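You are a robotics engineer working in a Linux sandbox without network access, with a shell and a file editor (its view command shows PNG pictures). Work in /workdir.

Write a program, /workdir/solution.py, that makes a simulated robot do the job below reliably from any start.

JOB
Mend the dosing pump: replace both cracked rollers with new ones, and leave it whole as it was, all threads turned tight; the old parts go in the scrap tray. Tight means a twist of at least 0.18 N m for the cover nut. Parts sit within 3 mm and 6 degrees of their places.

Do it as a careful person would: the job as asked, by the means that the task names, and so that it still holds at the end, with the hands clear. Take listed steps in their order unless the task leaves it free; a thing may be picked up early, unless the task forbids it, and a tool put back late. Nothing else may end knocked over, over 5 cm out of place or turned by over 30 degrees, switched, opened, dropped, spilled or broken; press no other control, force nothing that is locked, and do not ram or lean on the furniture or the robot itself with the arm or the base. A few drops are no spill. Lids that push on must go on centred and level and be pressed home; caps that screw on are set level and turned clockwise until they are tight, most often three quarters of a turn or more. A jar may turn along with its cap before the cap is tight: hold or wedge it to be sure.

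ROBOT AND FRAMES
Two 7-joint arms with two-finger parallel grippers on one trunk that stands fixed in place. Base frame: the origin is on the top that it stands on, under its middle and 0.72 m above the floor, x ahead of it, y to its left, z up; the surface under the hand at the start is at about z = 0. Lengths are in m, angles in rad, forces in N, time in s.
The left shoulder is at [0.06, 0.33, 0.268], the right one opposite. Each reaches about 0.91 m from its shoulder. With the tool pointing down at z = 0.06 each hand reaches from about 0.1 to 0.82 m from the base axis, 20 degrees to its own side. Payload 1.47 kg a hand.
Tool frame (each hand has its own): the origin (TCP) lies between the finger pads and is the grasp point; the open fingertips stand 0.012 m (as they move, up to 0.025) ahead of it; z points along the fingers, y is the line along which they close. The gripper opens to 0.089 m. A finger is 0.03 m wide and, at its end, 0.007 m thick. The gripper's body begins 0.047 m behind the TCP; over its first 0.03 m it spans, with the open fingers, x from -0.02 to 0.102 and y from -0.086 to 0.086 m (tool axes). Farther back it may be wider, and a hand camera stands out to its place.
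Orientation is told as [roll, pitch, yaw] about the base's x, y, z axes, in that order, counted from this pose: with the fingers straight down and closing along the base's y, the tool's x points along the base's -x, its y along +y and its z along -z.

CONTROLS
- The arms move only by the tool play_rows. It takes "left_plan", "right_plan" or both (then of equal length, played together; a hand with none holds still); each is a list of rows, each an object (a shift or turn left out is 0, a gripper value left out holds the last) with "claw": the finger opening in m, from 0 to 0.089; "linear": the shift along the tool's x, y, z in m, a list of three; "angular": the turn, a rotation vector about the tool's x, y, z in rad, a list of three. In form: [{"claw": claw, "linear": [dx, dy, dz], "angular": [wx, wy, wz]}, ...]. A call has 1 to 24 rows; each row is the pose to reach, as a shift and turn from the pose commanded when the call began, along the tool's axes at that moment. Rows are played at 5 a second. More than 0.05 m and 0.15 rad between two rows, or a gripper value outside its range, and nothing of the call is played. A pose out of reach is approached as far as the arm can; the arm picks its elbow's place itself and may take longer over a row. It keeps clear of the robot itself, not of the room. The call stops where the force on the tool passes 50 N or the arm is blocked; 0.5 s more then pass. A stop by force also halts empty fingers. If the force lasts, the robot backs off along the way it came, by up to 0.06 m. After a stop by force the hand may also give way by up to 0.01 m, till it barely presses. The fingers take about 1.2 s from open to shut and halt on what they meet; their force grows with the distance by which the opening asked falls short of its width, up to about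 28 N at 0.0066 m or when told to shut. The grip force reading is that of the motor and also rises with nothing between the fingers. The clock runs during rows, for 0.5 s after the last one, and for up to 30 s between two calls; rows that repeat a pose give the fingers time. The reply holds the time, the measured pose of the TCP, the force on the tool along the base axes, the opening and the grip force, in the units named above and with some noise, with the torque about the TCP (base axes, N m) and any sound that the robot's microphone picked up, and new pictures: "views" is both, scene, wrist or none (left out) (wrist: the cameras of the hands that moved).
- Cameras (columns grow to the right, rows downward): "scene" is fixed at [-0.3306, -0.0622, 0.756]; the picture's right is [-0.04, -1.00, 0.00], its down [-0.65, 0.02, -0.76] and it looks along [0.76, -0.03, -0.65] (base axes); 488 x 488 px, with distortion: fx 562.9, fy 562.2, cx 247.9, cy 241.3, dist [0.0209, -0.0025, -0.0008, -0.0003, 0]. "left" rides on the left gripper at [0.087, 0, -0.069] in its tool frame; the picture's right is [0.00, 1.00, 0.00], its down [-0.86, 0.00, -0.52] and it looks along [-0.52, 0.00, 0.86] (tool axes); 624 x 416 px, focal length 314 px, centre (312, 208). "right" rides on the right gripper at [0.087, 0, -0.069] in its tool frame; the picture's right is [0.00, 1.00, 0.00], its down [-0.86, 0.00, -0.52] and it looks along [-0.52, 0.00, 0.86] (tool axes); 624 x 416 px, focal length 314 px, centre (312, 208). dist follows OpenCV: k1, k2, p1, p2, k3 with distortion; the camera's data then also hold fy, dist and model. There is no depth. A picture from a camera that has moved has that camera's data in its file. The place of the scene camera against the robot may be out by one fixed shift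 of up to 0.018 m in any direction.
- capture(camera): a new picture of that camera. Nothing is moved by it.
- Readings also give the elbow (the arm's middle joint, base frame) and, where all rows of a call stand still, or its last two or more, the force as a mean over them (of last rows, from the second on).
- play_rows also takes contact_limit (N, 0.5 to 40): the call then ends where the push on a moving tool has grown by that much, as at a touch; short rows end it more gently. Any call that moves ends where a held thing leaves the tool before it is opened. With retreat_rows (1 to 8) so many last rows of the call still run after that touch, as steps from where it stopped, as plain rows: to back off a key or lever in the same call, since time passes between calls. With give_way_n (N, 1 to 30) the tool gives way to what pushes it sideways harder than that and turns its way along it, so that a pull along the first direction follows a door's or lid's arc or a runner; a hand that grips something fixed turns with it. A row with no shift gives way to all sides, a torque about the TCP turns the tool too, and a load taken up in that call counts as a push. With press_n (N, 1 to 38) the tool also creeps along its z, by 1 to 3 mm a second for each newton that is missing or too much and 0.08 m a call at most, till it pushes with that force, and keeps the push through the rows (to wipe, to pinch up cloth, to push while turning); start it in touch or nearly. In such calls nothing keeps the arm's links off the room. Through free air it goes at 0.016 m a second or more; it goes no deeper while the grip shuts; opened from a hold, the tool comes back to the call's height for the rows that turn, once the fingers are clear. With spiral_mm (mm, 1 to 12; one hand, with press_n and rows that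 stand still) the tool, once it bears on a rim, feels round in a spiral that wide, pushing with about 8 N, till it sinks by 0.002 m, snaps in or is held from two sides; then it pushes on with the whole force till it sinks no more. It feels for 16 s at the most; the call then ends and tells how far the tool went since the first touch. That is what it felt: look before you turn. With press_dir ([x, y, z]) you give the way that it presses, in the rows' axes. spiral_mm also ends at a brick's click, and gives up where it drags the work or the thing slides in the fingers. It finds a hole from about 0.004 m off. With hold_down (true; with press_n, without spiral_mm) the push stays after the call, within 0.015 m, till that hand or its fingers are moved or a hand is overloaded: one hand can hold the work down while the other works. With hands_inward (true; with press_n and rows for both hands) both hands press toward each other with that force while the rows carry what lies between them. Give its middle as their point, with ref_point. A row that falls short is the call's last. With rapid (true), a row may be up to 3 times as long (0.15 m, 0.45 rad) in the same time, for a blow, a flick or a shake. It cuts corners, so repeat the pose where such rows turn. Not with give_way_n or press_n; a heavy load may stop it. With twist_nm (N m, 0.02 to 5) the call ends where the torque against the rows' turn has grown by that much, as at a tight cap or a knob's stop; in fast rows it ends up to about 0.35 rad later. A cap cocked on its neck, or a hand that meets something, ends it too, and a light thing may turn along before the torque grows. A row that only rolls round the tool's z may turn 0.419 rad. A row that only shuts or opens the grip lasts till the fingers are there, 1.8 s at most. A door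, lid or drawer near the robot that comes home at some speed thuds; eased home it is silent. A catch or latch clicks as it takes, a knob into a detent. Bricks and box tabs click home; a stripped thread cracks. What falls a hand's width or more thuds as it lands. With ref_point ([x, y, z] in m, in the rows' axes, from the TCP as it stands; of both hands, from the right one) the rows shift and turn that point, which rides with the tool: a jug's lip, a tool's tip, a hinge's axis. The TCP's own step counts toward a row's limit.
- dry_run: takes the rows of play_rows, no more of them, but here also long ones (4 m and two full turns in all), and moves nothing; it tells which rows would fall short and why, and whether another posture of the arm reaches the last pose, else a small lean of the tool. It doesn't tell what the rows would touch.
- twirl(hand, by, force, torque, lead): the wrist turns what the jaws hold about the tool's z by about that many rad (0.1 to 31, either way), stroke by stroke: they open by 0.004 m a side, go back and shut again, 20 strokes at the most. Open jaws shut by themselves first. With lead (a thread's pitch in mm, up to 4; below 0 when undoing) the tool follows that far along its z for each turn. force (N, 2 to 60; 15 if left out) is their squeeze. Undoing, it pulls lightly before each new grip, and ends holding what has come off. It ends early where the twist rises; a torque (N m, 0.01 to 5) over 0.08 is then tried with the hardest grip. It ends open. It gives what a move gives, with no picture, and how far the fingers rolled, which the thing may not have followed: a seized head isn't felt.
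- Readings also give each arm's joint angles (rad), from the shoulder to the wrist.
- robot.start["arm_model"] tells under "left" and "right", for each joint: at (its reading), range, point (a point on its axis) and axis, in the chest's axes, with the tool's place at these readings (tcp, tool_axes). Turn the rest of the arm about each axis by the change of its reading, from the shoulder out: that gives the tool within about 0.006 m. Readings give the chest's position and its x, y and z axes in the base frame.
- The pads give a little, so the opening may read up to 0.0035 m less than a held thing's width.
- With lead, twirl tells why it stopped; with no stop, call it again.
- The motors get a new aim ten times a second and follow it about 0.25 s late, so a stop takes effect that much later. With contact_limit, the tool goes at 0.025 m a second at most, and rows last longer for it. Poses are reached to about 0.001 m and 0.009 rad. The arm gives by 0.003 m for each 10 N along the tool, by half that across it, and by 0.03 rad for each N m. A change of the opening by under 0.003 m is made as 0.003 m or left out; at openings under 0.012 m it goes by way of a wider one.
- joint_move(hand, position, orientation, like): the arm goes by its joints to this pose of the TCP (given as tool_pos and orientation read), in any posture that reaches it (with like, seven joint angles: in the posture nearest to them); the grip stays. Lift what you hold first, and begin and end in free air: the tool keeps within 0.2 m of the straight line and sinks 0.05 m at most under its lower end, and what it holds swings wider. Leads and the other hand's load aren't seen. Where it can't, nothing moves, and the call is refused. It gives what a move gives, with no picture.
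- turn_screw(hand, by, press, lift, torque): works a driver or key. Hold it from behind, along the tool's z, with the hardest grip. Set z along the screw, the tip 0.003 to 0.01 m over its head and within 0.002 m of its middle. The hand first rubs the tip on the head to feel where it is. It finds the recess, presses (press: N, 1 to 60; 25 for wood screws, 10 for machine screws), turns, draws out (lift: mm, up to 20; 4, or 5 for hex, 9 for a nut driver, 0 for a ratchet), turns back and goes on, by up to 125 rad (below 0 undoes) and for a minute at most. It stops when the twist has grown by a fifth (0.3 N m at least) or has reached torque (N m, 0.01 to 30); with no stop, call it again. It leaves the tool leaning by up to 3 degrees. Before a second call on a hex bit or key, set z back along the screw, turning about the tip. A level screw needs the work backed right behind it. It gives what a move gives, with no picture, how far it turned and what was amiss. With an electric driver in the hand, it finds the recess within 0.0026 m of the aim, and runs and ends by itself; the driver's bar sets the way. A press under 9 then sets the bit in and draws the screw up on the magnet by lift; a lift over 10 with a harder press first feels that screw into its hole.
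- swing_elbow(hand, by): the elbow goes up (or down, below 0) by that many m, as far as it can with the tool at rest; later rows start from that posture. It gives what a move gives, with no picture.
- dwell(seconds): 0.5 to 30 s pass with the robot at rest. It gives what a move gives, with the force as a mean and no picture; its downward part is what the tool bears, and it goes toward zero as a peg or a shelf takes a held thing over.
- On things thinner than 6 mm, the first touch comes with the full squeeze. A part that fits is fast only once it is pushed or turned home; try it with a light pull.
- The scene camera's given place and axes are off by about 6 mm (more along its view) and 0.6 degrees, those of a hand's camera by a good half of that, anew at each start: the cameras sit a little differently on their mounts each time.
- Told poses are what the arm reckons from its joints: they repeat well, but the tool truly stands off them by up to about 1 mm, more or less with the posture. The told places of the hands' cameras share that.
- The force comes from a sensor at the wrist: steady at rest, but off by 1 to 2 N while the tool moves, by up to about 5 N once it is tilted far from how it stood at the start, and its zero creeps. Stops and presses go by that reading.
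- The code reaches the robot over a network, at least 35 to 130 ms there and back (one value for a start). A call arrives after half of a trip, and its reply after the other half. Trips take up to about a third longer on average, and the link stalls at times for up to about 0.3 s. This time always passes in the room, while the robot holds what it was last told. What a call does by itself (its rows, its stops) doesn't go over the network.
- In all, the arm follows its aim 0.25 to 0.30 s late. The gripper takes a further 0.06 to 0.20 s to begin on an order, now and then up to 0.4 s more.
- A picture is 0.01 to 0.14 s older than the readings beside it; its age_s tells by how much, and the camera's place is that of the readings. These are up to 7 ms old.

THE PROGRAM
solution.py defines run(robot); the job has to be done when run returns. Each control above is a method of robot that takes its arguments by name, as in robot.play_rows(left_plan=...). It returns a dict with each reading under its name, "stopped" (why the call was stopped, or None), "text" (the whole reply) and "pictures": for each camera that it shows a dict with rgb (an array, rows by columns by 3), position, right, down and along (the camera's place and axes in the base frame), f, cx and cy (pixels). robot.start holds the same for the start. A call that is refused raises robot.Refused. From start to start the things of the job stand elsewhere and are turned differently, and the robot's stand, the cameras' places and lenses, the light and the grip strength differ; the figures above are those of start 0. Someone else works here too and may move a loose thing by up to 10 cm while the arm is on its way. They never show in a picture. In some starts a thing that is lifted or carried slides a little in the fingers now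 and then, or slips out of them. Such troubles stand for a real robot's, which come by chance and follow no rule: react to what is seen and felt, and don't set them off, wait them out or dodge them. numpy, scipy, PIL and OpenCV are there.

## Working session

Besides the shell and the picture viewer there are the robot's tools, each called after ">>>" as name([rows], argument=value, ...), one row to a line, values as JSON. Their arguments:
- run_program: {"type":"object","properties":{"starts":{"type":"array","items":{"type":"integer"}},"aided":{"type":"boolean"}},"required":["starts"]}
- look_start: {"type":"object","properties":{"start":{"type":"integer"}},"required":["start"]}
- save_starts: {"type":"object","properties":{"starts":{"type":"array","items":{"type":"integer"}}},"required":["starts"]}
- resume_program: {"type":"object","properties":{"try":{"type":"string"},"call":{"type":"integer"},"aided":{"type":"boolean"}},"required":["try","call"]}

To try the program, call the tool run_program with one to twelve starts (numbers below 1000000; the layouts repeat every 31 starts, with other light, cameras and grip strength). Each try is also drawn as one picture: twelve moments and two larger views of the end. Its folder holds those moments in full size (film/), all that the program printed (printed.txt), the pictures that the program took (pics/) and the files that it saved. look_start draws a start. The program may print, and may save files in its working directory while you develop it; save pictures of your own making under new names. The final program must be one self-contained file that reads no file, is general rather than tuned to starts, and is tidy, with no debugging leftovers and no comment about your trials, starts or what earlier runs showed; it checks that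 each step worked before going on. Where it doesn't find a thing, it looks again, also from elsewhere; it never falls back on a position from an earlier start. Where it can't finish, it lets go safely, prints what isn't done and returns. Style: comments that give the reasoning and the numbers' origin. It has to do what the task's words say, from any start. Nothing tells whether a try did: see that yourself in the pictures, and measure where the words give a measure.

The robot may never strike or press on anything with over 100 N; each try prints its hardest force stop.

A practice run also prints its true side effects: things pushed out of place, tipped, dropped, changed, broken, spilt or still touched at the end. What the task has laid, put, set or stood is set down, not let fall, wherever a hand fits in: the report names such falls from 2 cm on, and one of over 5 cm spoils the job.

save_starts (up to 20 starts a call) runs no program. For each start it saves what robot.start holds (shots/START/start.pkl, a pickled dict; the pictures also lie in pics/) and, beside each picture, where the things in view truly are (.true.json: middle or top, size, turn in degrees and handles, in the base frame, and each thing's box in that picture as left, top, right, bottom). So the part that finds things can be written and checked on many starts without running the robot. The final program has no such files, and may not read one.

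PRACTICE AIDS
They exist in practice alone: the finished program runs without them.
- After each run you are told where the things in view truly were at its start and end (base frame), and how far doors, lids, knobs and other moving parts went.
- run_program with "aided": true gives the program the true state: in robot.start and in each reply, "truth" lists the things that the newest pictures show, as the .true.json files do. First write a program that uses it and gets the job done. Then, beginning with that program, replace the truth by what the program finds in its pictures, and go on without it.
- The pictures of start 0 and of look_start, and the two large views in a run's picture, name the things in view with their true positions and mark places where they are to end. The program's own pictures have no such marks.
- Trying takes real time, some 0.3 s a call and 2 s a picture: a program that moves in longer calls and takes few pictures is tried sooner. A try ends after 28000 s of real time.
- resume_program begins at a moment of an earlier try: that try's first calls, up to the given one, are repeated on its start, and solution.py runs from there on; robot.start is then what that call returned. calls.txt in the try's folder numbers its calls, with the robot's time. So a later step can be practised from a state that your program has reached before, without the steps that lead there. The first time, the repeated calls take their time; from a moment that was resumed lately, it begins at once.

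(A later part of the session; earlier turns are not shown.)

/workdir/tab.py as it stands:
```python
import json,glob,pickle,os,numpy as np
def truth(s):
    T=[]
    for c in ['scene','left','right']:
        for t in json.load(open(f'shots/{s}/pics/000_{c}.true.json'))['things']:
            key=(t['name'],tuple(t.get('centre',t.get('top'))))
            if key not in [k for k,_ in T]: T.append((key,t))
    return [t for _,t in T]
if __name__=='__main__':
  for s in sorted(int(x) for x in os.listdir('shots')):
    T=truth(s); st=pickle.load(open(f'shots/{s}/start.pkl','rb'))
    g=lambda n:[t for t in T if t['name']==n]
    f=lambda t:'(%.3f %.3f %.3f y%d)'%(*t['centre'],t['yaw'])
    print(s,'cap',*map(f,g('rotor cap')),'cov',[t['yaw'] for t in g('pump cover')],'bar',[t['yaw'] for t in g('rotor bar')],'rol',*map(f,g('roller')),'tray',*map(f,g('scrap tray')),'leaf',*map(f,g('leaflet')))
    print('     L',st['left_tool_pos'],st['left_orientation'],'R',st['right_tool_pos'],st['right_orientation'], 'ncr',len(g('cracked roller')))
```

View /workdir/v/a.png

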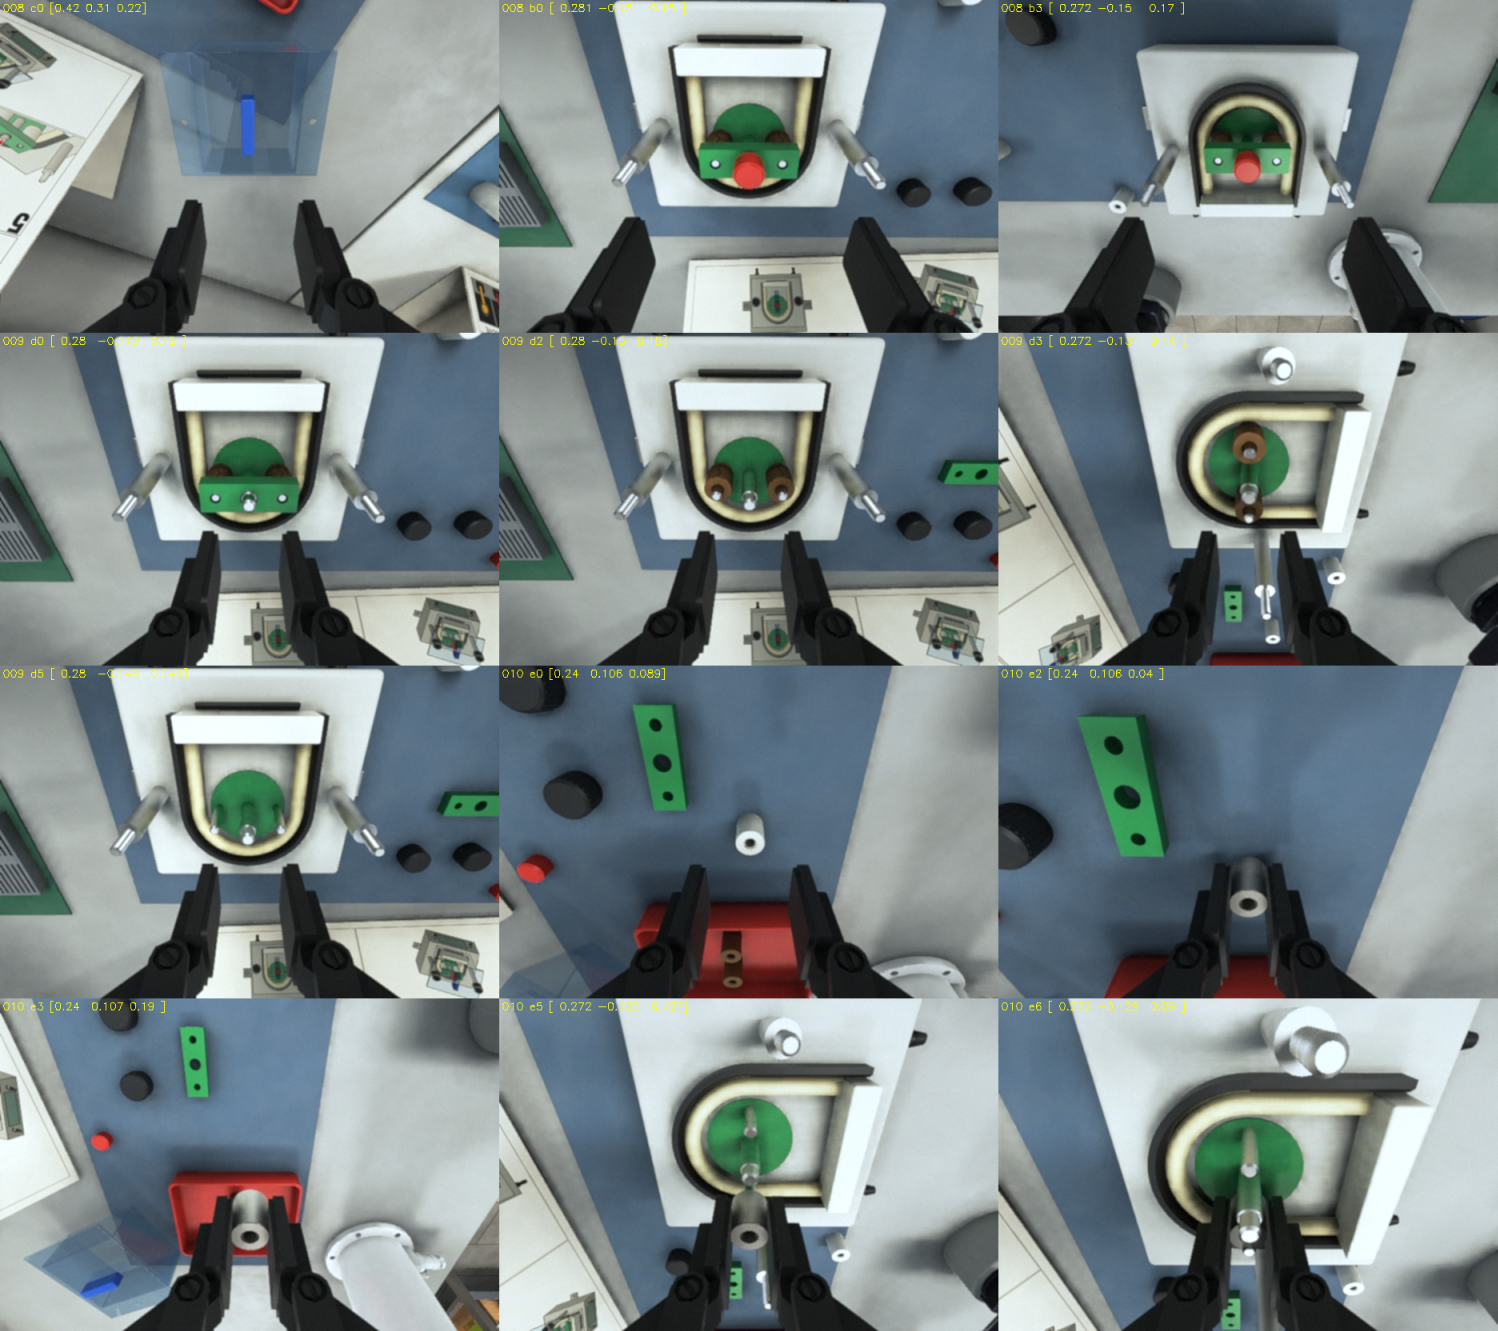

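View /workdir/v/b.png

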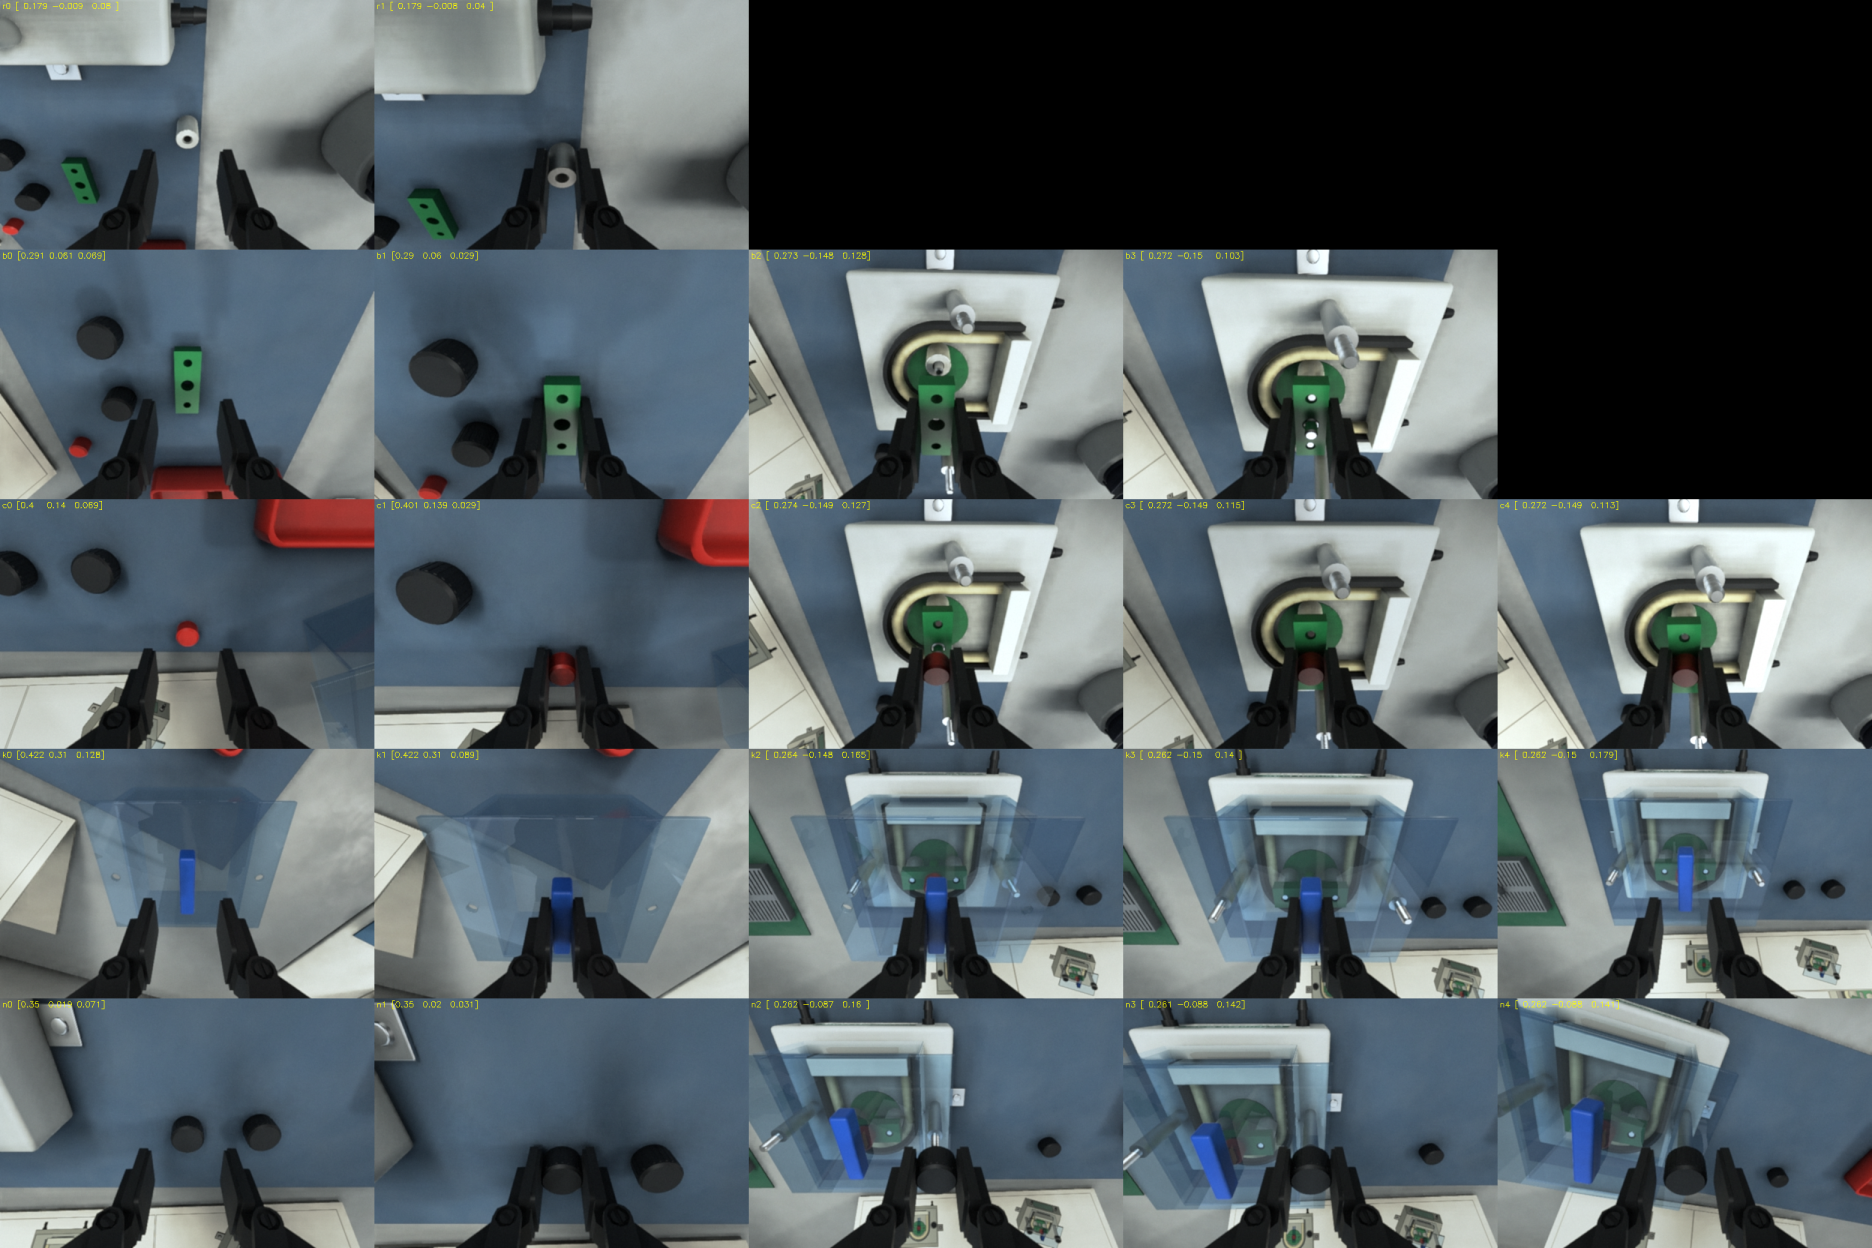

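```bash
cd /workdir; python3 - <<'E'
from tab import truth
import numpy as np,os
for t in truth(2): print(t)
E
tail -45 runs/012_start2/solution.py; cat runs/013_start1/printed.txt runs/013_start10/printed.txt runs/013_start21/printed.txt runs/013_start29/printed.txt | cut -c1-200
```

```text
{'name': 'pump tube', 'centre': [0.26, -0.15, 0.063], 'size': [0.08, 0.103, 0.024], 'yaw': -90.0, 'tilt': 0, 'foot_top_z': [0.051, 0.075], 'box': [259, 326, 326, 383]}
{'name': 'roller', 'centre': [0.179, -0.009, 0.015], 'size': [0.018, 0.018, 0.024], 'yaw': 63.0, 'tilt': 0, 'foot_top_z': [0.003, 0.027], 'box': [207, 319, 218, 335]}
{'name': 'roller', 'centre': [0.24, 0.106, 0.015], 'size': [0.018, 0.018, 0.024], 'yaw': -109.0, 'tilt': 0, 'foot_top_z': [0.003, 0.027], 'box': [202, 265, 211, 279]}
{'name': 'rotor bar', 'centre': [0.272, -0.15, 0.082], 'size': [0.06, 0.02, 0.01], 'yaw': -90.0, 'tilt': 0, 'foot_top_z': [0.077, 0.087], 'box': [288, 319, 321, 354]}
{'name': 'pump cover', 'centre': [0.262, -0.15, 0.088], 'size': [0.148, 0.126, 0.074], 'yaw': -90.0, 'tilt': 0, 'foot_top_z': [0.051, 0.125], 'box': [243, 283, 360, 392]}
{'name': 'rotor cap', 'centre': [0.272, -0.15, 0.094], 'size': [0.018, 0.018, 0.013], 'yaw': -90.0, 'tilt': 0, 'foot_top_z': [0.088, 0.101], 'box': [299, 329, 310, 339]}
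{'name': 'cover nut', 'centre': [0.262, -0.088, 0.118], 'size': [0.026, 0.026, 0.018], 'yaw': -90.0, 'tilt': 0, 'foot_top_z': [0.109, 0.127], 'box': [269, 292, 285, 311]}
{'name': 'cover nut', 'centre': [0.262, -0.212, 0.118], 'size': [0.026, 0.026, 0.018], 'yaw': -90.0, 'tilt': 0, 'foot_top_z': [0.109, 0.127], 'box': [318, 346, 337, 367]}
{'name': 'cracked roller', 'centre': [0.272, -0.171, 0.065], 'size': [0.018, 0.018, 0.024], 'yaw': -90.0, 'tilt': 0, 'foot_top_z': [0.053, 0.077], 'box': [305, 348, 317, 359]}
{'name': 'scrap', 'top': [0.255, 0.24, 0.007], 'size': [0.114, 0.144], 'yaw': -90.0}
{'name': 'leaflet', 'centre': [0.553, -0.011, 0.133], 'size': [0.42, 0.193, 0.265], 'yaw': -87.0, 'tilt': 0, 'foot_top_z': [0.0, 0.265], 'box': [263, 83, 478, 333]}
{'name': 'scrap screen', 'centre': [0.348, -0.442, 0.017], 'size': [0.096, 0.13, 0.027], 'yaw': 1.0, 'tilt': 0, 'foot_top_z': [0.003, 0.03], 'box': [409, 418, 497, 490]}
{'name': 'scrap tray', 'centre': [0.255, 0.24, 0.018], 'size': [0.12, 0.15, 0.03], 'yaw': -90.0, 'tilt': 0, 'foot_top_z': [0.003, 0.033], 'box': [136, 196, 222, 263]}
def run(robot):
    A=Arm(robot,'left'); B=Arm(robot,'right'); Y=np.pi/2
    print(robot.dry_run(left_plan=[{'angular':[0,0,-4.6]}]))
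    print(robot.dry_run(left_plan=[{'angular':[0,0,-1.5*k]} for k in range(1,5)]))
    print(robot.dry_run(left_plan=[{'linear':[0.2,0.05,0]},{'linear':[0.26,0.08,0]},{'linear':[-0.6,0.08,0]}]))
    roll(A,-(2.85-A.g('joint angles')[6])); A.show('back')
    for k in range(8):
        A.grip(0.0); A.show('grip')
        roll(A,5.7,0.0009,twist_nm=0.08); A.show('turn')
        if A.last['stopped']: break
        A.grip(0.034)
        try: roll(A,-5.7,step=0.41 if k%2 else 1.2,rapid=not k%2); A.show('back')
        except robot.Refused as e:
            print(e); roll(A,-5.7); A.show('back')
    A.snap('t0'); tr(A.truth,['cover nut'])
    for k in range(12):
        roll(A,0.06); A.show('tight')
        if abs(A.g('ft_torque')[2])>0.3: break
    A.snap('t1'); tr(A.truth,['cover nut'])
    A.grip(0.034)

# ---- practice only: hard limits on a try ----
import time as _time
class _Abort(BaseException): pass
class _Guard:
    def __init__(s,robot,calls,secs):
        s._r=robot; s._n=0; s._calls=calls; s._end=_time.time()+secs; s.start=robot.start; s.Refused=robot.Refused
    def __getattr__(s,k):
        f=getattr(s._r,k)
        def g(*a,**kw):
            s._n+=1
            if s._n>s._calls or _time.time()>s._end: raise _Abort()
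            return f(*a,**kw)
        return g
_run=run
def run(robot):
    import signal
    def _al(*a): raise _Abort()
    try:
        signal.signal(signal.SIGALRM,_al); signal.alarm(GUARD_S+120)
    except Exception as e: print('no alarm',e)
    t=_time.time()
    try: _run(_Guard(robot,GUARD_N,GUARD_S))
    except _Abort: print('GUARD ABORT')
    print('wall %.0f s'%(_time.time()-t))
park [ 0.4170832  -0.45996765  0.45      ] True [ 1.299 -0.909 -0.641  2.089 -0.506  1.817 -2.407]
[ 1.012 -0.541 -0.89   1.63  -0.433  1.848 -1.777] [ 0.0301 -0.456   0.5362]
[ 0.873 -0.07   0.457  2.197  0.033  1.004 -0.03 ]
nut [ 0.162 -0.038  0.137] [1, 1, 1, 1, 1, 1, 1, 1, 1]
nut [ 0.162 -0.162  0.137] [1, 1, 1, 1, 1, 1, 1, 1, 1]
roller [ 0.003 -0.145] 110011111111
roller [ 0.285 -0.092] 111111111111
scrap tray [0.087 0.162] 111111110011
wall 30 s
park [ 0.34190779 -0.22739396  0.45      ] True [ 0.745 -0.272 -0.098  1.906 -0.026  1.506 -2.489]
[ 0.571 -0.51  -0.14   1.864 -0.068  1.782 -2.112] [-0.018  -0.3891  0.5491]
[ 0.841 -0.595  0.387  2.621  0.246  1.091 -0.215]
nut [0.212 0.038 0.137] [1, 1, 1, 1, 1, 1, 1, 1, 1]
nut [0.088 0.038 0.137] [0, 0, 0, 1, 1, 1, 1, 1, 1]
roller [0.32  0.072] 111111111111
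roller [0.313 0.015] 111111111111
scrap tray [0.54  0.045] 111111111111
wall 29 s
park [ 0.4170832  -0.45996765  0.45      ] True [ 1.819 -0.625 -1.442  1.756 -0.621  1.496 -2.679]
[ 1.004 -0.543 -0.883  1.635 -0.429  1.841 -1.773] [ 0.0281 -0.455   0.5361]
[ 1.059  0.099  0.312  2.011 -0.035  1.033  0.026]
nut [ 0.162 -0.088  0.137] [1, 1, 1, 1, 1, 1, 1, 1, 1]
nut [ 0.162 -0.212  0.137] [0, 0, 0, 0, 1, 1, 1, 1, 1]
roller [0.19 0.07] 111111111111
roller [ 0.076 -0.254] 000000000000
scrap tray [0.142 0.184] 000000000000
wall 37 s
park [ 0.4170832  -0.45996765  0.45      ] True [-1.241 -0.367  0.735  2.025  0.248  1.4    2.557]
[-1.119 -0.318  0.586  1.656  0.178  1.751  2.025] [ 0.064  -0.2719  0.56  ]
no view 2
no view 4
Traceback (most recent call last):
  File "solution.py", line 216, in run
    try: _run(_Guard(robot,GUARD_N,GUARD_S))
         ~~~~^^^^^^^^^^^^^^^^^^^^^^^^^^^^^^^
  File "solution.py", line 185, in run
    L.move(at(c,0.2),L.bearing(c)+np.pi); print(L.read('joint angles'))
    ~~~~~~^^^^^^^^^^^^^^^^^^^^^^^^^^^^^^
  File "solution.py", line 142, in move
    return self.follow([(np.array(p, float), yaw, pitch)], **options)
           ~~~~~~~~~~~^^^^^^^^^^^^^^^^^^^^^^^^^^^^^^^^^^^^^^^^^^^^^^^
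  File "solution.py", line 136, in follow
    stopped = self.play(poses[k:k + 24], claw, **options)
  File "solution.py", line 130, in play
    raise Failure("the %s arm cannot get to %s" % (self.side, np.round(poses[-1][0], 3)))
<run_path>.Failure: the left arm cannot get to [ 0.162 -0.15   0.2  ]
```

```bash
cd /workdir; cut -c1-330 runs/012_start2/printed.txt | tail -50; tail -30 runs/012_start2/calls.txt | cut -c1-200
```

```text
{'stopped': None, 'text': 'every row is in reach', 'every row is in reach': '', 'truth': [{'name': 'pump tube', 'centre': [0.26, -0.15, 0.063], 'size': [0.08, 0.103, 0.024], 'yaw': -90.0, 'tilt': 0, 'foot_top_z': [0.051, 0.075]}, {'name': 'roller', 'centre': [0.272, -0.17, 0.065], 'size': [0.018, 0.018, 0.024], 'yaw': 63.0, 'til
{'stopped': None, 'text': "left hand would fall short: row 4 (row 4: the arm would meet the robot's body; short by 0.0 m and 0.524 rad; another posture of the arm reaches the last pose)", 'left hand would fall short': "row 4 (row 4: the arm would meet the robot's body; short by 0.0 m and 0.524 rad; another posture of the arm rea
{'stopped': None, 'text': "left hand would fall short: row 2, 3 (row 2: the arm would meet the robot's body; short by 0.018 m and 0.0 rad; no clear posture reaches the last pose from here; it does with the tool turned by [-0.262, -0.454, 0.0] rad about the base axes)", 'left hand would fall short': "row 2, 3 (row 2: the arm woul
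back t=800 p [0.2614, -0.0883, 0.1405] o [0.014, -0.003, -1.398] F [0.6, 0.7, 0.5] T [-0.12, 0.07, -0.03] w 0.0392 gf 0.1 q7 2.841  
grip t=801 p [0.2615, -0.0879, 0.1406] o [0.014, -0.003, -1.405] F [-0.1, 0.9, 1.0] T [-0.11, 0.07, 0.01] w 0.0256 gf 27.7 q7 2.833  
turn t=804 p [0.2616, -0.088, 0.1397] o [0.004, -0.011, -0.822] F [1.0, 1.1, 0.6] T [-0.27, 0.19, -0.02] w 0.0256 gf 28.2 q7 -2.843  
row 1 steps farther than a row can; nothing moved
back t=809 p [0.2619, -0.0877, 0.1397] o [0.016, 0.0, -1.4] F [0.7, 0.6, 0.6] T [-0.11, 0.08, -0.02] w 0.0344 gf 0.1 q7 2.848  
grip t=810 p [0.2616, -0.0878, 0.1398] o [0.016, 0.0, -1.402] F [-0.4, 0.3, 1.1] T [-0.13, 0.09, -0.04] w 0.0253 gf 27.9 q7 2.847  
turn t=815 p [0.2613, -0.0879, 0.1389] o [0.0, -0.012, -0.824] F [-1.9, 3.0, 1.9] T [-0.44, 0.28, 0.0] w 0.0253 gf 28.1 q7 -2.845  
back t=820 p [0.2623, -0.0872, 0.1386] o [0.012, 0.0, -1.403] F [0.7, 0.8, 0.6] T [-0.14, 0.07, -0.02] w 0.0344 gf 0.1 q7 2.831  
grip t=821 p [0.2616, -0.0879, 0.1391] o [0.011, 0.0, -1.407] F [-0.9, 1.3, 0.6] T [-0.14, 0.07, -0.02] w 0.0256 gf 27.8 q7 2.827  
turn t=825 p [0.2613, -0.0878, 0.1379] o [0.004, -0.01, -0.824] F [-2.2, 3.6, 2.6] T [-0.41, 0.27, 0.01] w 0.0256 gf 27.7 q7 -2.845  
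row 1 steps farther than a row can; nothing moved
back t=829 p [0.2621, -0.0883, 0.1377] o [0.014, -0.002, -1.401] F [0.5, 1.0, 0.6] T [-0.16, 0.04, -0.02] w 0.0344 gf 0.0 q7 2.841  
grip t=830 p [0.2615, -0.088, 0.1378] o [0.012, -0.002, -1.403] F [-1.7, 0.4, 0.9] T [-0.13, 0.1, -0.02] w 0.0256 gf 27.8 q7 2.84  
turn t=835 p [0.2615, -0.088, 0.137] o [0.0, -0.012, -0.82] F [1.2, 0.4, 0.8] T [-0.25, 0.24, -0.03] w 0.0253 gf 28.2 q7 -2.838  
back t=839 p [0.2622, -0.0882, 0.1371] o [0.012, -0.002, -1.399] F [1.1, 0.6, 1.0] T [-0.13, 0.13, -0.02] w 0.0344 gf 0.1 q7 2.85  
grip t=840 p [0.2616, -0.0879, 0.1372] o [0.014, -0.003, -1.401] F [0.5, 0.6, 0.6] T [-0.13, 0.06, -0.04] w 0.0256 gf 28.2 q7 2.852  
turn t=844 p [0.2615, -0.0879, 0.1361] o [0.003, -0.009, -0.824] F [0.3, 1.1, 0.9] T [-0.28, 0.26, 0.01] w 0.0256 gf 27.6 q7 -2.834  
row 1 steps farther than a row can; nothing moved
back t=849 p [0.2624, -0.0883, 0.1364] o [0.014, -0.004, -1.403] F [0.6, 0.8, 0.7] T [-0.14, 0.06, -0.01] w 0.0344 gf 0.1 q7 2.85  
grip t=850 p [0.2617, -0.0885, 0.1365] o [0.012, -0.004, -1.405] F [-1.6, 0.7, 1.0] T [-0.14, 0.11, -0.01] w 0.0256 gf 28.1 q7 2.847  
turn t=853 p [0.2617, -0.0878, 0.1359] o [-0.005, 0.005, 1.686] F [-0.2, 0.0, 0.6] T [-0.13, 0.16, 0.0] w 0.0256 gf 27.5 q7 -0.332 stopped in row 9 (left hand): the torque grew by the amount asked; the 
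    cover nut [0.348, 0.08, 0.012] 90.0 0
    cover nut [0.262, -0.088, 0.118] 90.0 0
tight t=854 p [0.2617, -0.0878, 0.1359] o [-0.003, 0.005, 1.632] F [-0.2, 0.5, 0.8] T [-0.15, 0.04, 0.04] w 0.0256 gf 28.2 q7 -0.386  
tight t=855 p [0.2617, -0.0878, 0.1359] o [-0.003, 0.005, 1.576] F [0.5, -0.2, 0.8] T [-0.11, 0.1, 0.08] w 0.0256 gf 28.1 q7 -0.442  
tight t=856 p [0.2617, -0.0877, 0.1359] o [-0.005, 0.005, 1.515] F [0.4, 0.4, 0.5] T [-0.07, -0.07, 0.06] w 0.0256 gf 27.6 q7 -0.501  
tight t=856 p [0.2617, -0.0877, 0.1359] o [-0.005, 0.005, 1.458] F [0.4, 0.2, 0.7] T [-0.09, -0.12, 0.07] w 0.0256 gf 27.9 q7 -0.56  
tight t=857 p [0.2618, -0.0877, 0.1359] o [-0.005, 0.007, 1.394] F [0.4, 0.7, 1.1] T [-0.13, 0.1, 0.13] w 0.0256 gf 28.1 q7 -0.623  
tight t=858 p [0.2618, -0.0877, 0.1359] o [-0.005, 0.007, 1.337] F [-0.1, 1.4, 1.5] T [-0.13, 0.02, 0.13] w 0.0256 gf 28.4 q7 -0.682  
tight t=859 p [0.2619, -0.0876, 0.1359] o [-0.004, 0.007, 1.279] F [0.6, 1.3, 1.1] T [-0.14, 0.09, 0.18] w 0.0256 gf 27.4 q7 -0.74  
tight t=860 p [0.2619, -0.0877, 0.1359] o [-0.003, 0.001, 1.22] F [1.1, -0.5, 0.7] T [-0.01, -0.03, 0.16] w 0.0256 gf 28.0 q7 -0.796  
tight t=860 p [0.2619, -0.0877, 0.1358] o [-0.003, 0.004, 1.159] F [0.8, 0.0, 0.8] T [-0.1, 0.09, 0.21] w 0.0256 gf 28.0 q7 -0.859  
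tight t=861 p [0.2619, -0.0877, 0.1358] o [-0.003, 0.004, 1.099] F [0.2, 0.8, 1.2] T [-0.18, 0.14, 0.31] w 0.0256 gf 27.5 q7 -0.918  
    cover nut [0.348, 0.08, 0.012] 90.0 0
    cover nut [0.262, -0.088, 0.118] 62.0 0
wall 52 s
314 815.0 s play_rows
315 816.3 s play_rows
316 819.7 s play_rows
317 820.9 s play_rows
318 824.8 s play_rows
319 825.9 s play_rows
320 829.3 s play_rows
321 830.5 s play_rows
322 834.7 s play_rows
323 835.8 s play_rows
324 839.2 s play_rows
325 840.5 s play_rows
326 844.3 s play_rows
327 845.3 s play_rows
328 848.7 s play_rows
329 850.1 s play_rows
330 853.3 s play_rows
331 853.3 s capture
332 854.1 s play_rows
333 854.9 s play_rows
334 855.7 s play_rows
335 856.4 s play_rows
336 857.2 s play_rows
337 858.0 s play_rows
338 858.8 s play_rows
339 859.6 s play_rows
340 860.4 s play_rows
341 861.1 s play_rows
342 861.2 s capture
343 862.3 s play_rows
```

```bash
cd /workdir; cat > lay.py <<'E'
from tab import truth
import numpy as np,os,pickle
def unit(a): return np.array([np.cos(a),np.sin(a)])
LAY={}
for s in sorted(int(x) for x in os.listdir('shots')):
    d=LAY.setdefault(s%31,{})
    for t in truth(s):
        if 'centre' in t:
            l=d.setdefault(t['name'],[])
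            if not any(np.allclose(t['centre'],o['centre'],atol=0.003) for o in l): l.append(t)
def sdbox(p,t):
    q=np.array(p[:2])-t['centre'][:2]; a=np.radians(t['yaw']); q=np.abs([q@unit(a),q@unit(a+np.pi/2)])-np.array(t['size'][:2])/2
    return np.linalg.norm(np.maximum(q,0))+min(q.max(),0)
if __name__=='__main__':
  for s,d in sorted(LAY.items()):
    c=d['pump cover'][0]; a=np.radians(c['yaw']); o=np.array(c['centre'][:2])
    uv=lambda p:np.round([(np.array(p[:2])-o)@unit(a)*1000,(np.array(p[:2])-o)@unit(a+np.pi/2)*1000]).astype(int).tolist()
    lf=min(d['leaflet'],key=lambda t:np.linalg.norm(np.array(t['centre'][:2])-o))
    print(s,o,c['yaw'],'rol',[(uv(r['centre']),int(1000*sdbox(r['centre'],lf))) for r in d.get('roller',[])],'tray',[uv(t['centre']) for t in d.get('scrap tray',[])],'leaf',uv(lf['centre']),lf['yaw']-c['yaw'],'pumpgap',int(1000*sdbox(o,lf)),[k for k in d if k not in('pump tube','roller','rotor bar','pump cover','rotor cap','cover nut','cracked roller','leaflet','scrap tray')][:3])
E
python3 lay.py
```

```text
0 [ 0.362 -0.204] -45.0 rol [([-124, -130], 361), ([-149, -53], 289)] tray [[-226, 61]] leaf [-156, 337] -8.0 pumpgap 215 ['wash arm', 'rinse arm', 'scrap screen']
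1 [ 0.162 -0.1  ] -90.0 rol [([45, -159], 388), ([-8, 123], 109)] tray [] leaf [-156, 340] -4.0 pumpgap 231 ['scrap screen', 'rinse arm']
2 [ 0.262 -0.15 ] -90.0 rol [([-141, -83], 276), ([-256, -22], 209)] tray [[-390, -7]] leaf [-139, 291] 3.0 pumpgap 201 ['scrap screen']
3 [ 0.362 -0.204] -45.0 rol [([-158, 57], 126), ([-101, -57], 241)] tray [[-262, 21]] leaf [-140, 280] 2.0 pumpgap 188 ['scrap screen', 'rinse arm', 'wash arm']
4 [ 0.262 -0.15 ] -90.0 rol [([-115, -182], 404), ([136, 6], 192)] tray [[-390, -7]] leaf [-105, 326] -11.0 pumpgap 203 ['scrap screen', 'rinse arm']
5 [ 0.362 -0.274] -45.0 rol [([-150, 44], 126), ([-127, -30], 199)] tray [[-252, -95]] leaf [-122, 266] -2.0 pumpgap 164 ['scrap screen', 'wash arm', 'rinse arm']
6 [ 0.362 -0.204] -45.0 rol [([-98, -201], 425), ([-141, -110], 328)] tray [[-218, 69]] leaf [-129, 322] 9.0 pumpgap 242 ['scrap screen', 'rinse arm', 'wash arm']
7 [ 0.262 -0.15 ] -90.0 rol [([-84, -142], 358), ([102, -122], 364)] tray [[-343, -80]] leaf [-101, 315] 8.0 pumpgap 229 ['scrap screen', 'rinse arm']
8 [ 0.262 -0.15 ] -90.0 rol [([104, -109], 365), ([-173, -25], 271)] tray [[-390, -7]] leaf [-119, 345] 2.0 pumpgap 252 ['scrap screen']
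9 [ 0.362 -0.274] -45.0 rol [([-178, 76], 114), ([-120, 117], 68)] tray [] leaf [-66, 277] -6.0 pumpgap 172 ['scrap screen']
10 [0.15  0.038] 180.0 rol [([-170, -34], 214), ([-163, 23], 158)] tray [[-390, -7]] leaf [-217, 306] -17.0 pumpgap 158 []
11 [ 0.262 -0.25 ] -90.0 rol [([-142, 71], 118), ([-53, 115], 78)] tray [[-186, -101]] leaf [-219, 282] 3.0 pumpgap 196 ['scrap screen']
12 [ 0.212 -0.2  ] -90.0 rol [([-29, 146], 81), ([-58, -111], 338)] tray [[-255, -66]] leaf [-190, 324] 0.0 pumpgap 227 ['scrap screen']
13 [ 0.262 -0.15 ] -90.0 rol [([66, 104], 146), ([-272, -36], 248)] tray [] leaf [-191, 319] 6.0 pumpgap 240 ['scrap screen', 'rinse arm', 'wash arm']
14 [ 0.212 -0.2  ] -90.0 rol [([109, -43], 295), ([-187, -59], 264)] tray [[-337, -36]] leaf [-135, 315] 9.0 pumpgap 235 ['scrap screen', 'rinse arm']
15 [ 0.212 -0.2  ] -90.0 rol [([-175, -44], 290), ([-31, -168], 401)] tray [] leaf [-94, 337] -5.0 pumpgap 231 ['scrap screen', 'rinse arm']
16 [ 0.362 -0.274] -45.0 rol [([-82, -109], 276), ([-129, 31], 135)] tray [] leaf [-179, 262] 1.0 pumpgap 168 ['scrap screen']
17 [ 0.262 -0.15 ] -90.0 rol [([122, 90], 174), ([-25, 108], 133)] tray [[-390, -7]] leaf [-112, 327] 9.0 pumpgap 243 ['scrap screen']
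18 [ 0.262 -0.15 ] -90.0 rol [([119, 50], 197), ([111, -95], 333)] tray [] leaf [-183, 297] 8.0 pumpgap 223 ['scrap screen', 'rinse arm']
19 [ 0.262 -0.15 ] -90.0 rol [([77, -142], 390), ([-36, 115], 112)] tray [[-390, -7]] leaf [-102, 313] 16.0 pumpgap 232 ['scrap screen', 'wash arm']
20 [ 0.212 -0.15 ] -90.0 rol [([-60, 100], 114), ([-122, -81], 303)] tray [] leaf [-90, 320] -10.0 pumpgap 203 ['scrap screen', 'rinse arm', 'wash arm']
21 [ 0.162 -0.15 ] -90.0 rol [([-220, 28], 219)] tray [[-334, -20]] leaf [-130, 333] -10.0 pumpgap 208 []
22 [ 0.262 -0.25 ] -90.0 rol [([-190, -10], 216), ([-156, 84], 117)] tray [[-320, -118]] leaf [-125, 296] -10.0 pumpgap 173 ['scrap screen']
23 [ 0.362 -0.274] -45.0 rol [([-8, -136], 337), ([-147, -54], 254)] tray [[-168, 76]] leaf [-90, 298] 0.0 pumpgap 201 ['scrap screen', 'wash arm', 'rinse arm']
24 [ 0.262 -0.15 ] -90.0 rol [([-164, -116], 346), ([33, -170], 398)] tray [] leaf [-198, 328] -1.0 pumpgap 227 ['scrap screen']
25 [ 0.262 -0.15 ] -90.0 rol [([-227, -70], 270), ([-262, -151], 342)] tray [[-390, -7]] leaf [-157, 317] 11.0 pumpgap 244 ['scrap screen']
26 [ 0.262 -0.15 ] -90.0 rol [([-253, -106], 360), ([-147, -36], 271)] tray [[-390, -7]] leaf [-99, 330] -11.0 pumpgap 208 ['scrap screen']
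27 [ 0.262 -0.15 ] -90.0 rol [([-220, -80], 271), ([-275, -147], 338)] tray [[-390, -7]] leaf [-205, 288] 0.0 pumpgap 191 ['scrap screen']
28 [ 0.262 -0.15 ] -90.0 rol [([-127, -58], 303), ([-154, -16], 258)] tray [[-390, -7]] leaf [-160, 341] 7.0 pumpgap 261 ['scrap screen', 'rinse arm']
29 [ 0.162 -0.15 ] -90.0 rol [([-94, -105], 324), ([-259, -151], 390)] tray [] leaf [-167, 328] -7.0 pumpgap 208 ['scrap screen', 'rinse arm']
30 [ 0.212 -0.2  ] -90.0 rol [([-77, 118], 131), ([-224, -7], 259)] tray [] leaf [-121, 347] -1.0 pumpgap 248 ['scrap screen']
```

View /workdir/start0/pics/000_scene.png

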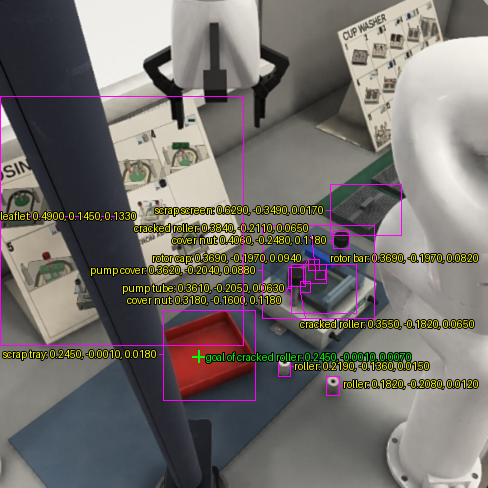

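```bash
cd /workdir; df -h . | tail -1; sed -n '/^def run/,/practice only/p' runs/011_start2/solution.py | tail -42; cat shots/0/pics/000_left.json; ls runs/013_start1/pics | head; cat runs/013_start1/pics/*left.json | head -c 900; python3 - <<'E'
import pickle
st=pickle.load(open('/workdir/shots/0/start.pkl','rb'))
print(st.keys()); print(st['arm_model']['left']); print({k:v for k,v in st['pictures']['left'].items() if k!='rgb'})
E
```

```text
/dev/vda        252G  1.7G   80G   3% /
def run(robot):
    A=Arm(robot,'left'); B=Arm(robot,'right'); Y=np.pi/2
    A.grip(0.028); A.move(A.p+[0,0,0.04],step=0.01)
    pick(A,0.179,-0.009,0.04,Y,0.04,'r')
    A.move([0.2705,-0.172,0.19],Y); A.move([0.2705,-0.172,0.125],Y)
    A.rows([{}]*5,press_n=6,spiral_mm=4); A.show('spiral')
    A.grip(0.028); A.move(A.p+[0,0,0.04],step=0.01)
    pick(A,0.29,0.06,0.029,Y,0.04,'b')
    A.move([0.2735,-0.1485,0.19],Y); A.move([0.2735,-0.1485,0.127],Y+0.02); A.snap('b2')
    A.rows([{}]*5,press_n=6,spiral_mm=4); A.show('spiral bar'); A.snap('b3'); tr(A.truth,['rotor bar','roller'])
    if A.p[2]>0.105:
        A.rows([{}]*5,press_n=6,spiral_mm=4); A.show('spiral bar'); A.snap('b3'); tr(A.truth,['rotor bar','roller'])
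    A.grip(0.03); A.move(A.p+[0,0,0.04],step=0.01)
    pick(A,0.401,0.14,0.029,0,0.04,'c')
    A.move([0.2735,-0.1485,0.19],Y); A.move([0.2735,-0.1485,0.127],Y); A.snap('c2')
    A.rows([{}]*5,press_n=6,spiral_mm=4); A.show('spiral cap'); A.snap('c3'); tr(A.truth,['rotor cap'])
    for f in (10,14,18,22):
        A.rows([{}]*8,press_n=f); A.show('press %d'%f)
    A.snap('c4'); tr(A.truth,['rotor cap'])
    A.grip(0.03); A.move(A.p+[0,0,0.04],step=0.01); A.snap('c5'); tr(A.truth,['rotor cap'])
    pick(A,0.422,0.31,0.089,np.radians(29),0.04,'k',0.24)
    A.move([0.36,0.1,0.24],0); A.move([0.2635,-0.1485,0.24],0); A.move([0.2635,-0.1485,0.165],0); A.snap('k2'); A.show(); tr(A.truth,['pump cover'])
    A.rows([{}]*5,press_n=6,spiral_mm=4); A.show('spiral cover'); A.snap('k3'); tr(A.truth,['pump cover'])
    A.grip(0.03); A.move(A.p+[0,0,0.04],step=0.01); A.snap('k4'); tr(A.truth,['pump cover'])
    pick(A,0.35,0.02,0.031,0,0.045,'n',0.2)
    A.move([0.2635,-0.0865,0.2],0); A.move([0.2635,-0.0865,0.16],0); A.snap('n2')
    A.rows([{}]*5,press_n=6,spiral_mm=4); A.show('spiral nut'); A.snap('n3'); tr(A.truth,['cover nut'])
    A.upd(robot.twirl(hand='left',by=6,force=30,lead=1.0,torque=0.25)); A.show('twirl'); A.snap('n4'); tr(A.truth,['cover nut'])

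# ---- practice only: hard limits on a try ----
def run(robot):
    import signal
    def _al(*a): raise _Abort()
    try:
        signal.signal(signal.SIGALRM,_al); signal.alarm(GUARD_S+120)
    except Exception as e: print('no alarm',e)
    t=_time.time()
    try: _run(_Guard(robot,GUARD_N,GUARD_S))
    except _Abort: print('GUARD ABORT')
    print('wall %.0f s'%(_time.time()-t))
{"position": [0.2301, -0.0473, 0.4775], "right": [0.0055, 1.0, -0.0023], "down": [0.8581, -0.0035, 0.5135], "along": [0.5134, -0.0048, -0.8581], "f": 313.8, "cx": 312.0, "cy": 208.0, "age_s": 0.024}000_left.json
000_left.png
000_right.json
000_right.png
000_scene.json
000_scene.png
002_left.json
002_left.png
007_left.json
007_left.png
{"position": [0.2316, 0.0359, 0.4794], "right": [0.0021, 1.0, -0.0011], "down": [0.8559, -0.0014, 0.5172], "along": [0.5172, -0.002, -0.8559], "f": 313.8, "cx": 312.0, "cy": 208.0, "age_s": 0.019}{"position": [0.1923, 0.036, 0.4754], "right": [0.0008, 1.0, -0.0031], "down": [0.9812, -0.0001, 0.1931], "along": [0.1931, -0.0032, -0.9812], "f": 313.8, "cx": 312.0, "cy": 208.0, "age_s": 0.03}{"position": [0.2349, 0.1607, 0.4593], "right": [-0.003, 1.0, -0.0054], "down": [0.9959, 0.0035, 0.0907], "along": [0.0907, -0.0051, -0.9959], "f": 313.8, "cx": 312.0, "cy": 208.0, "age_s": 0.036}{"position": [0.1831, -0.1505, 0.459], "right": [-0.0004, 1.0, 0.003], "down": [0.9958, 0.0001, 0.0924], "along": [0.0924, 0.003, -0.9958], "f": 313.8, "cx": 312.0, "cy": 208.0, "age_s": 0.019}{"position": [0.0759, -0.1006, 0.2591], "right": [-0.0022, 1.0, 0.0016], "down": [0.857, 0.0011, 0.5152], "along": [0.51dict_keys(['stopped', 'text', 't', 'left_tool_pos', 'left_orientation', 'left_contact_force', 'left_ft_torque', 'left_grip_width', 'left_grasp_force', 'left_joint angles', 'left_elbow',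 'right_tool_pos', 'right_orientation', 'right_contact_force', 'right_ft_torque', 'right_grip_width', 'right_grasp_force', 'right_joint angles', 'right_elbow', 'chest position', 'chest axes', 'pictures', 'arm_model'])
{'at': [0.78086, -0.03857, 0.18378, 1.56573, 0.01239, 1.6146, -2.17974], 'range': [[-3.05433, 3.05433], [-2.02458, 2.05949], [-3.05433, 3.05433], [-0.05236, 3.15905], [-3.05433, 3.05433], [-1.65806, 3.10669], [-3.05433, 3.05433]], 'point': [[0.06, 0.33, 0.0], [0.06, 0.33, 0.0], [0.052, 0.3379, 0.2928], [0.0819, 0.2948, 0.2948], [0.2744, 0.016, 0.3869], [0.2744, 0.016, 0.3869], [0.3172, -0.0467, 0.2899]], 'axis': [[0.0, 0.0, -1.0], [0.7039, 0.7103, 0.0], [0.0274, -0.0271, -0.9993], [0.8218, 0.5698, 0.007], [-0.569, 0.8212, -0.0429], [0.8221, 0.5694, -0.0053], [0.0049, 0.0023, 1.0]], 'slides': [False, False, False, False, False, False, False], 'tcp': [0.3165, -0.0471, 0.1401], 'tool_axes': [[-1.0, 0.0033, 0.0049], [0.0033, 1.0, -0.0023], [-0.0049, -0.0023, -1.0]]}
{'position': array([ 0.2301, -0.0473,  0.4775]), 'right': array([ 0.0055,  1.    , -0.0023]), 'down': array([ 0.8581, -0.0035,  0.5135]), 'along': array([ 0.5134, -0.0048, -0.8581]), 'f': 313.8, 'cx': 312.0, 'cy': 208.0, 'age_s': 0.024}
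```

```bash
cd /workdir; cut -c1-260 runs/011_start2/printed.txt | tail -48
```

```text
grip r t=661 p [0.1788, -0.0085, 0.0401] o [-0.002, -0.004, 1.573] F [0.6, 0.4, 0.5] T [-0.08, 0.09, -0.03] w 0.0179 gf 28.2 q7 -1.171  
spiral t=672 p [0.2722, -0.1699, 0.09] o [0.002, -0.009, 1.566] F [-0.1, 0.6, 1.0] T [-0.14, 0.08, -0.03] w 0.0179 gf 27.3 q7 -1.031 stopped in row 5 (left hand): it sank and bears again, or is held from ['the left tool went since the first touch: [0.0019, 0.0
grip b t=681 p [0.2897, 0.0597, 0.0289] o [0.0, 0.0, 1.57] F [0.6, 0.7, 0.4] T [-0.13, 0.06, -0.02] w 0.02 gf 28.5 q7 -1.487  
spiral bar t=691 p [0.272, -0.1499, 0.1029] o [0.003, 0.002, 1.588] F [0.0, 0.5, 1.5] T [-0.11, 0.11, -0.03] w 0.02 gf 28.0 q7 -1.023 stopped in row 5 (left hand): it sank and bears again, or is held from ['the left tool went since the first touch: [-0.0005, -
    roller [0.272, -0.17, 0.065] 63.0 0
    roller [0.272, -0.129, 0.065] -106.0 0
    rotor bar [0.272, -0.15, 0.082] -89.0 0
grip c t=702 p [0.4012, 0.1393, 0.0286] o [-0.004, 0.0, 0.0] F [0.6, 0.6, 0.4] T [-0.12, 0.08, -0.02] w 0.0176 gf 28.4 q7 -2.255  
spiral cap t=712 p [0.2725, -0.1489, 0.1148] o [0.012, 0.0, 1.569] F [-0.8, 0.7, 1.5] T [-0.12, 0.07, -0.02] w 0.0176 gf 27.9 q7 -1.044 stopped in row 5 (left hand): it sank and bears again, or is held from ['the left tool went since the first touch: [-0.0008,
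    rotor cap [0.272, -0.15, 0.096] -90.0 0
press 10 t=714 p [0.2722, -0.1494, 0.1138] o [0.014, 0.002, 1.57] F [-3.8, 4.0, 9.5] T [-0.12, 0.13, -0.03] w 0.0176 gf 27.8 q7 -1.044  ['heard: snap']
press 14 t=716 p [0.2722, -0.1493, 0.1136] o [0.013, 0.004, 1.569] F [-5.1, 6.0, 15.3] T [-0.07, 0.09, -0.03] w 0.0176 gf 27.9 q7 -1.044  
press 18 t=718 p [0.2722, -0.1493, 0.1134] o [0.013, 0.005, 1.569] F [-5.7, 7.0, 17.4] T [-0.07, 0.14, -0.04] w 0.0176 gf 27.8 q7 -1.045  
press 22 t=720 p [0.2722, -0.1493, 0.1126] o [0.014, 0.006, 1.569] F [-6.8, 8.3, 21.2] T [-0.03, 0.19, -0.03] w 0.0176 gf 28.0 q7 -1.044  
    rotor cap [0.272, -0.15, 0.094] -90.0 0
    rotor cap [0.272, -0.15, 0.094] -90.0 0
grip k t=734 p [0.4221, 0.3095, 0.0893] o [0.0, -0.002, 0.503] F [0.4, 0.3, 0.5] T [-0.07, 0.04, 0.0] w 0.012 gf 28.2 q7 -2.704  
 t=740 p [0.2639, -0.1483, 0.1648] o [0.002, 0.0, 0.0] F [0.7, 0.6, -1.2] T [-0.1, 0.08, -0.01] w 0.012 gf 27.9 q7 -2.354  
    pump cover [0.263, -0.148, 0.115] -90.0 2
spiral cover t=745 p [0.262, -0.1496, 0.1395] o [-0.003, -0.016, 0.003] F [0.1, 0.7, -1.2] T [-0.12, 0.08, -0.05] w 0.012 gf 28.1 q7 -2.36 stopped in row 5 (left hand): it sank and bears again, or is held from ['the left tool went since the first touch: [-0.00
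    pump cover [0.262, -0.15, 0.089] -90.0 1
    pump cover [0.262, -0.15, 0.088] -90.0 0
grip n t=755 p [0.3497, 0.0205, 0.0307] o [0.0, -0.002, 0.002] F [0.6, 0.3, 1.0] T [-0.11, 0.05, -0.02] w 0.0259 gf 27.8 q7 -2.756  
spiral nut t=769 p [0.2614, -0.0883, 0.1424] o [0.003, -0.011, -0.005] F [0.6, -0.1, 1.2] T [-0.14, 0.07, -0.02] w 0.0259 gf 28.3 q7 -2.166 stopped in row 5 (left hand): it sank and bears again, or is held from ['the left tool went since the first touch: [-0.0
    cover nut [0.348, 0.08, 0.012] 90.0 0
    cover nut [0.262, -0.088, 0.124] 89.0 0
twirl t=796 p [0.262, -0.0879, 0.1406] o [-0.007, -0.01, 0.274] F [0.5, 0.8, 0.6] T [-0.15, 0.06, -0.03] w 0.0392 gf 0.0 q7 -1.754  ['fingers rolled: 6.004', 'strokes: 3']
    cover nut [0.348, 0.08, 0.012] 90.0 0
    cover nut [0.262, -0.088, 0.123] 104.0 0
wall 115 s
```

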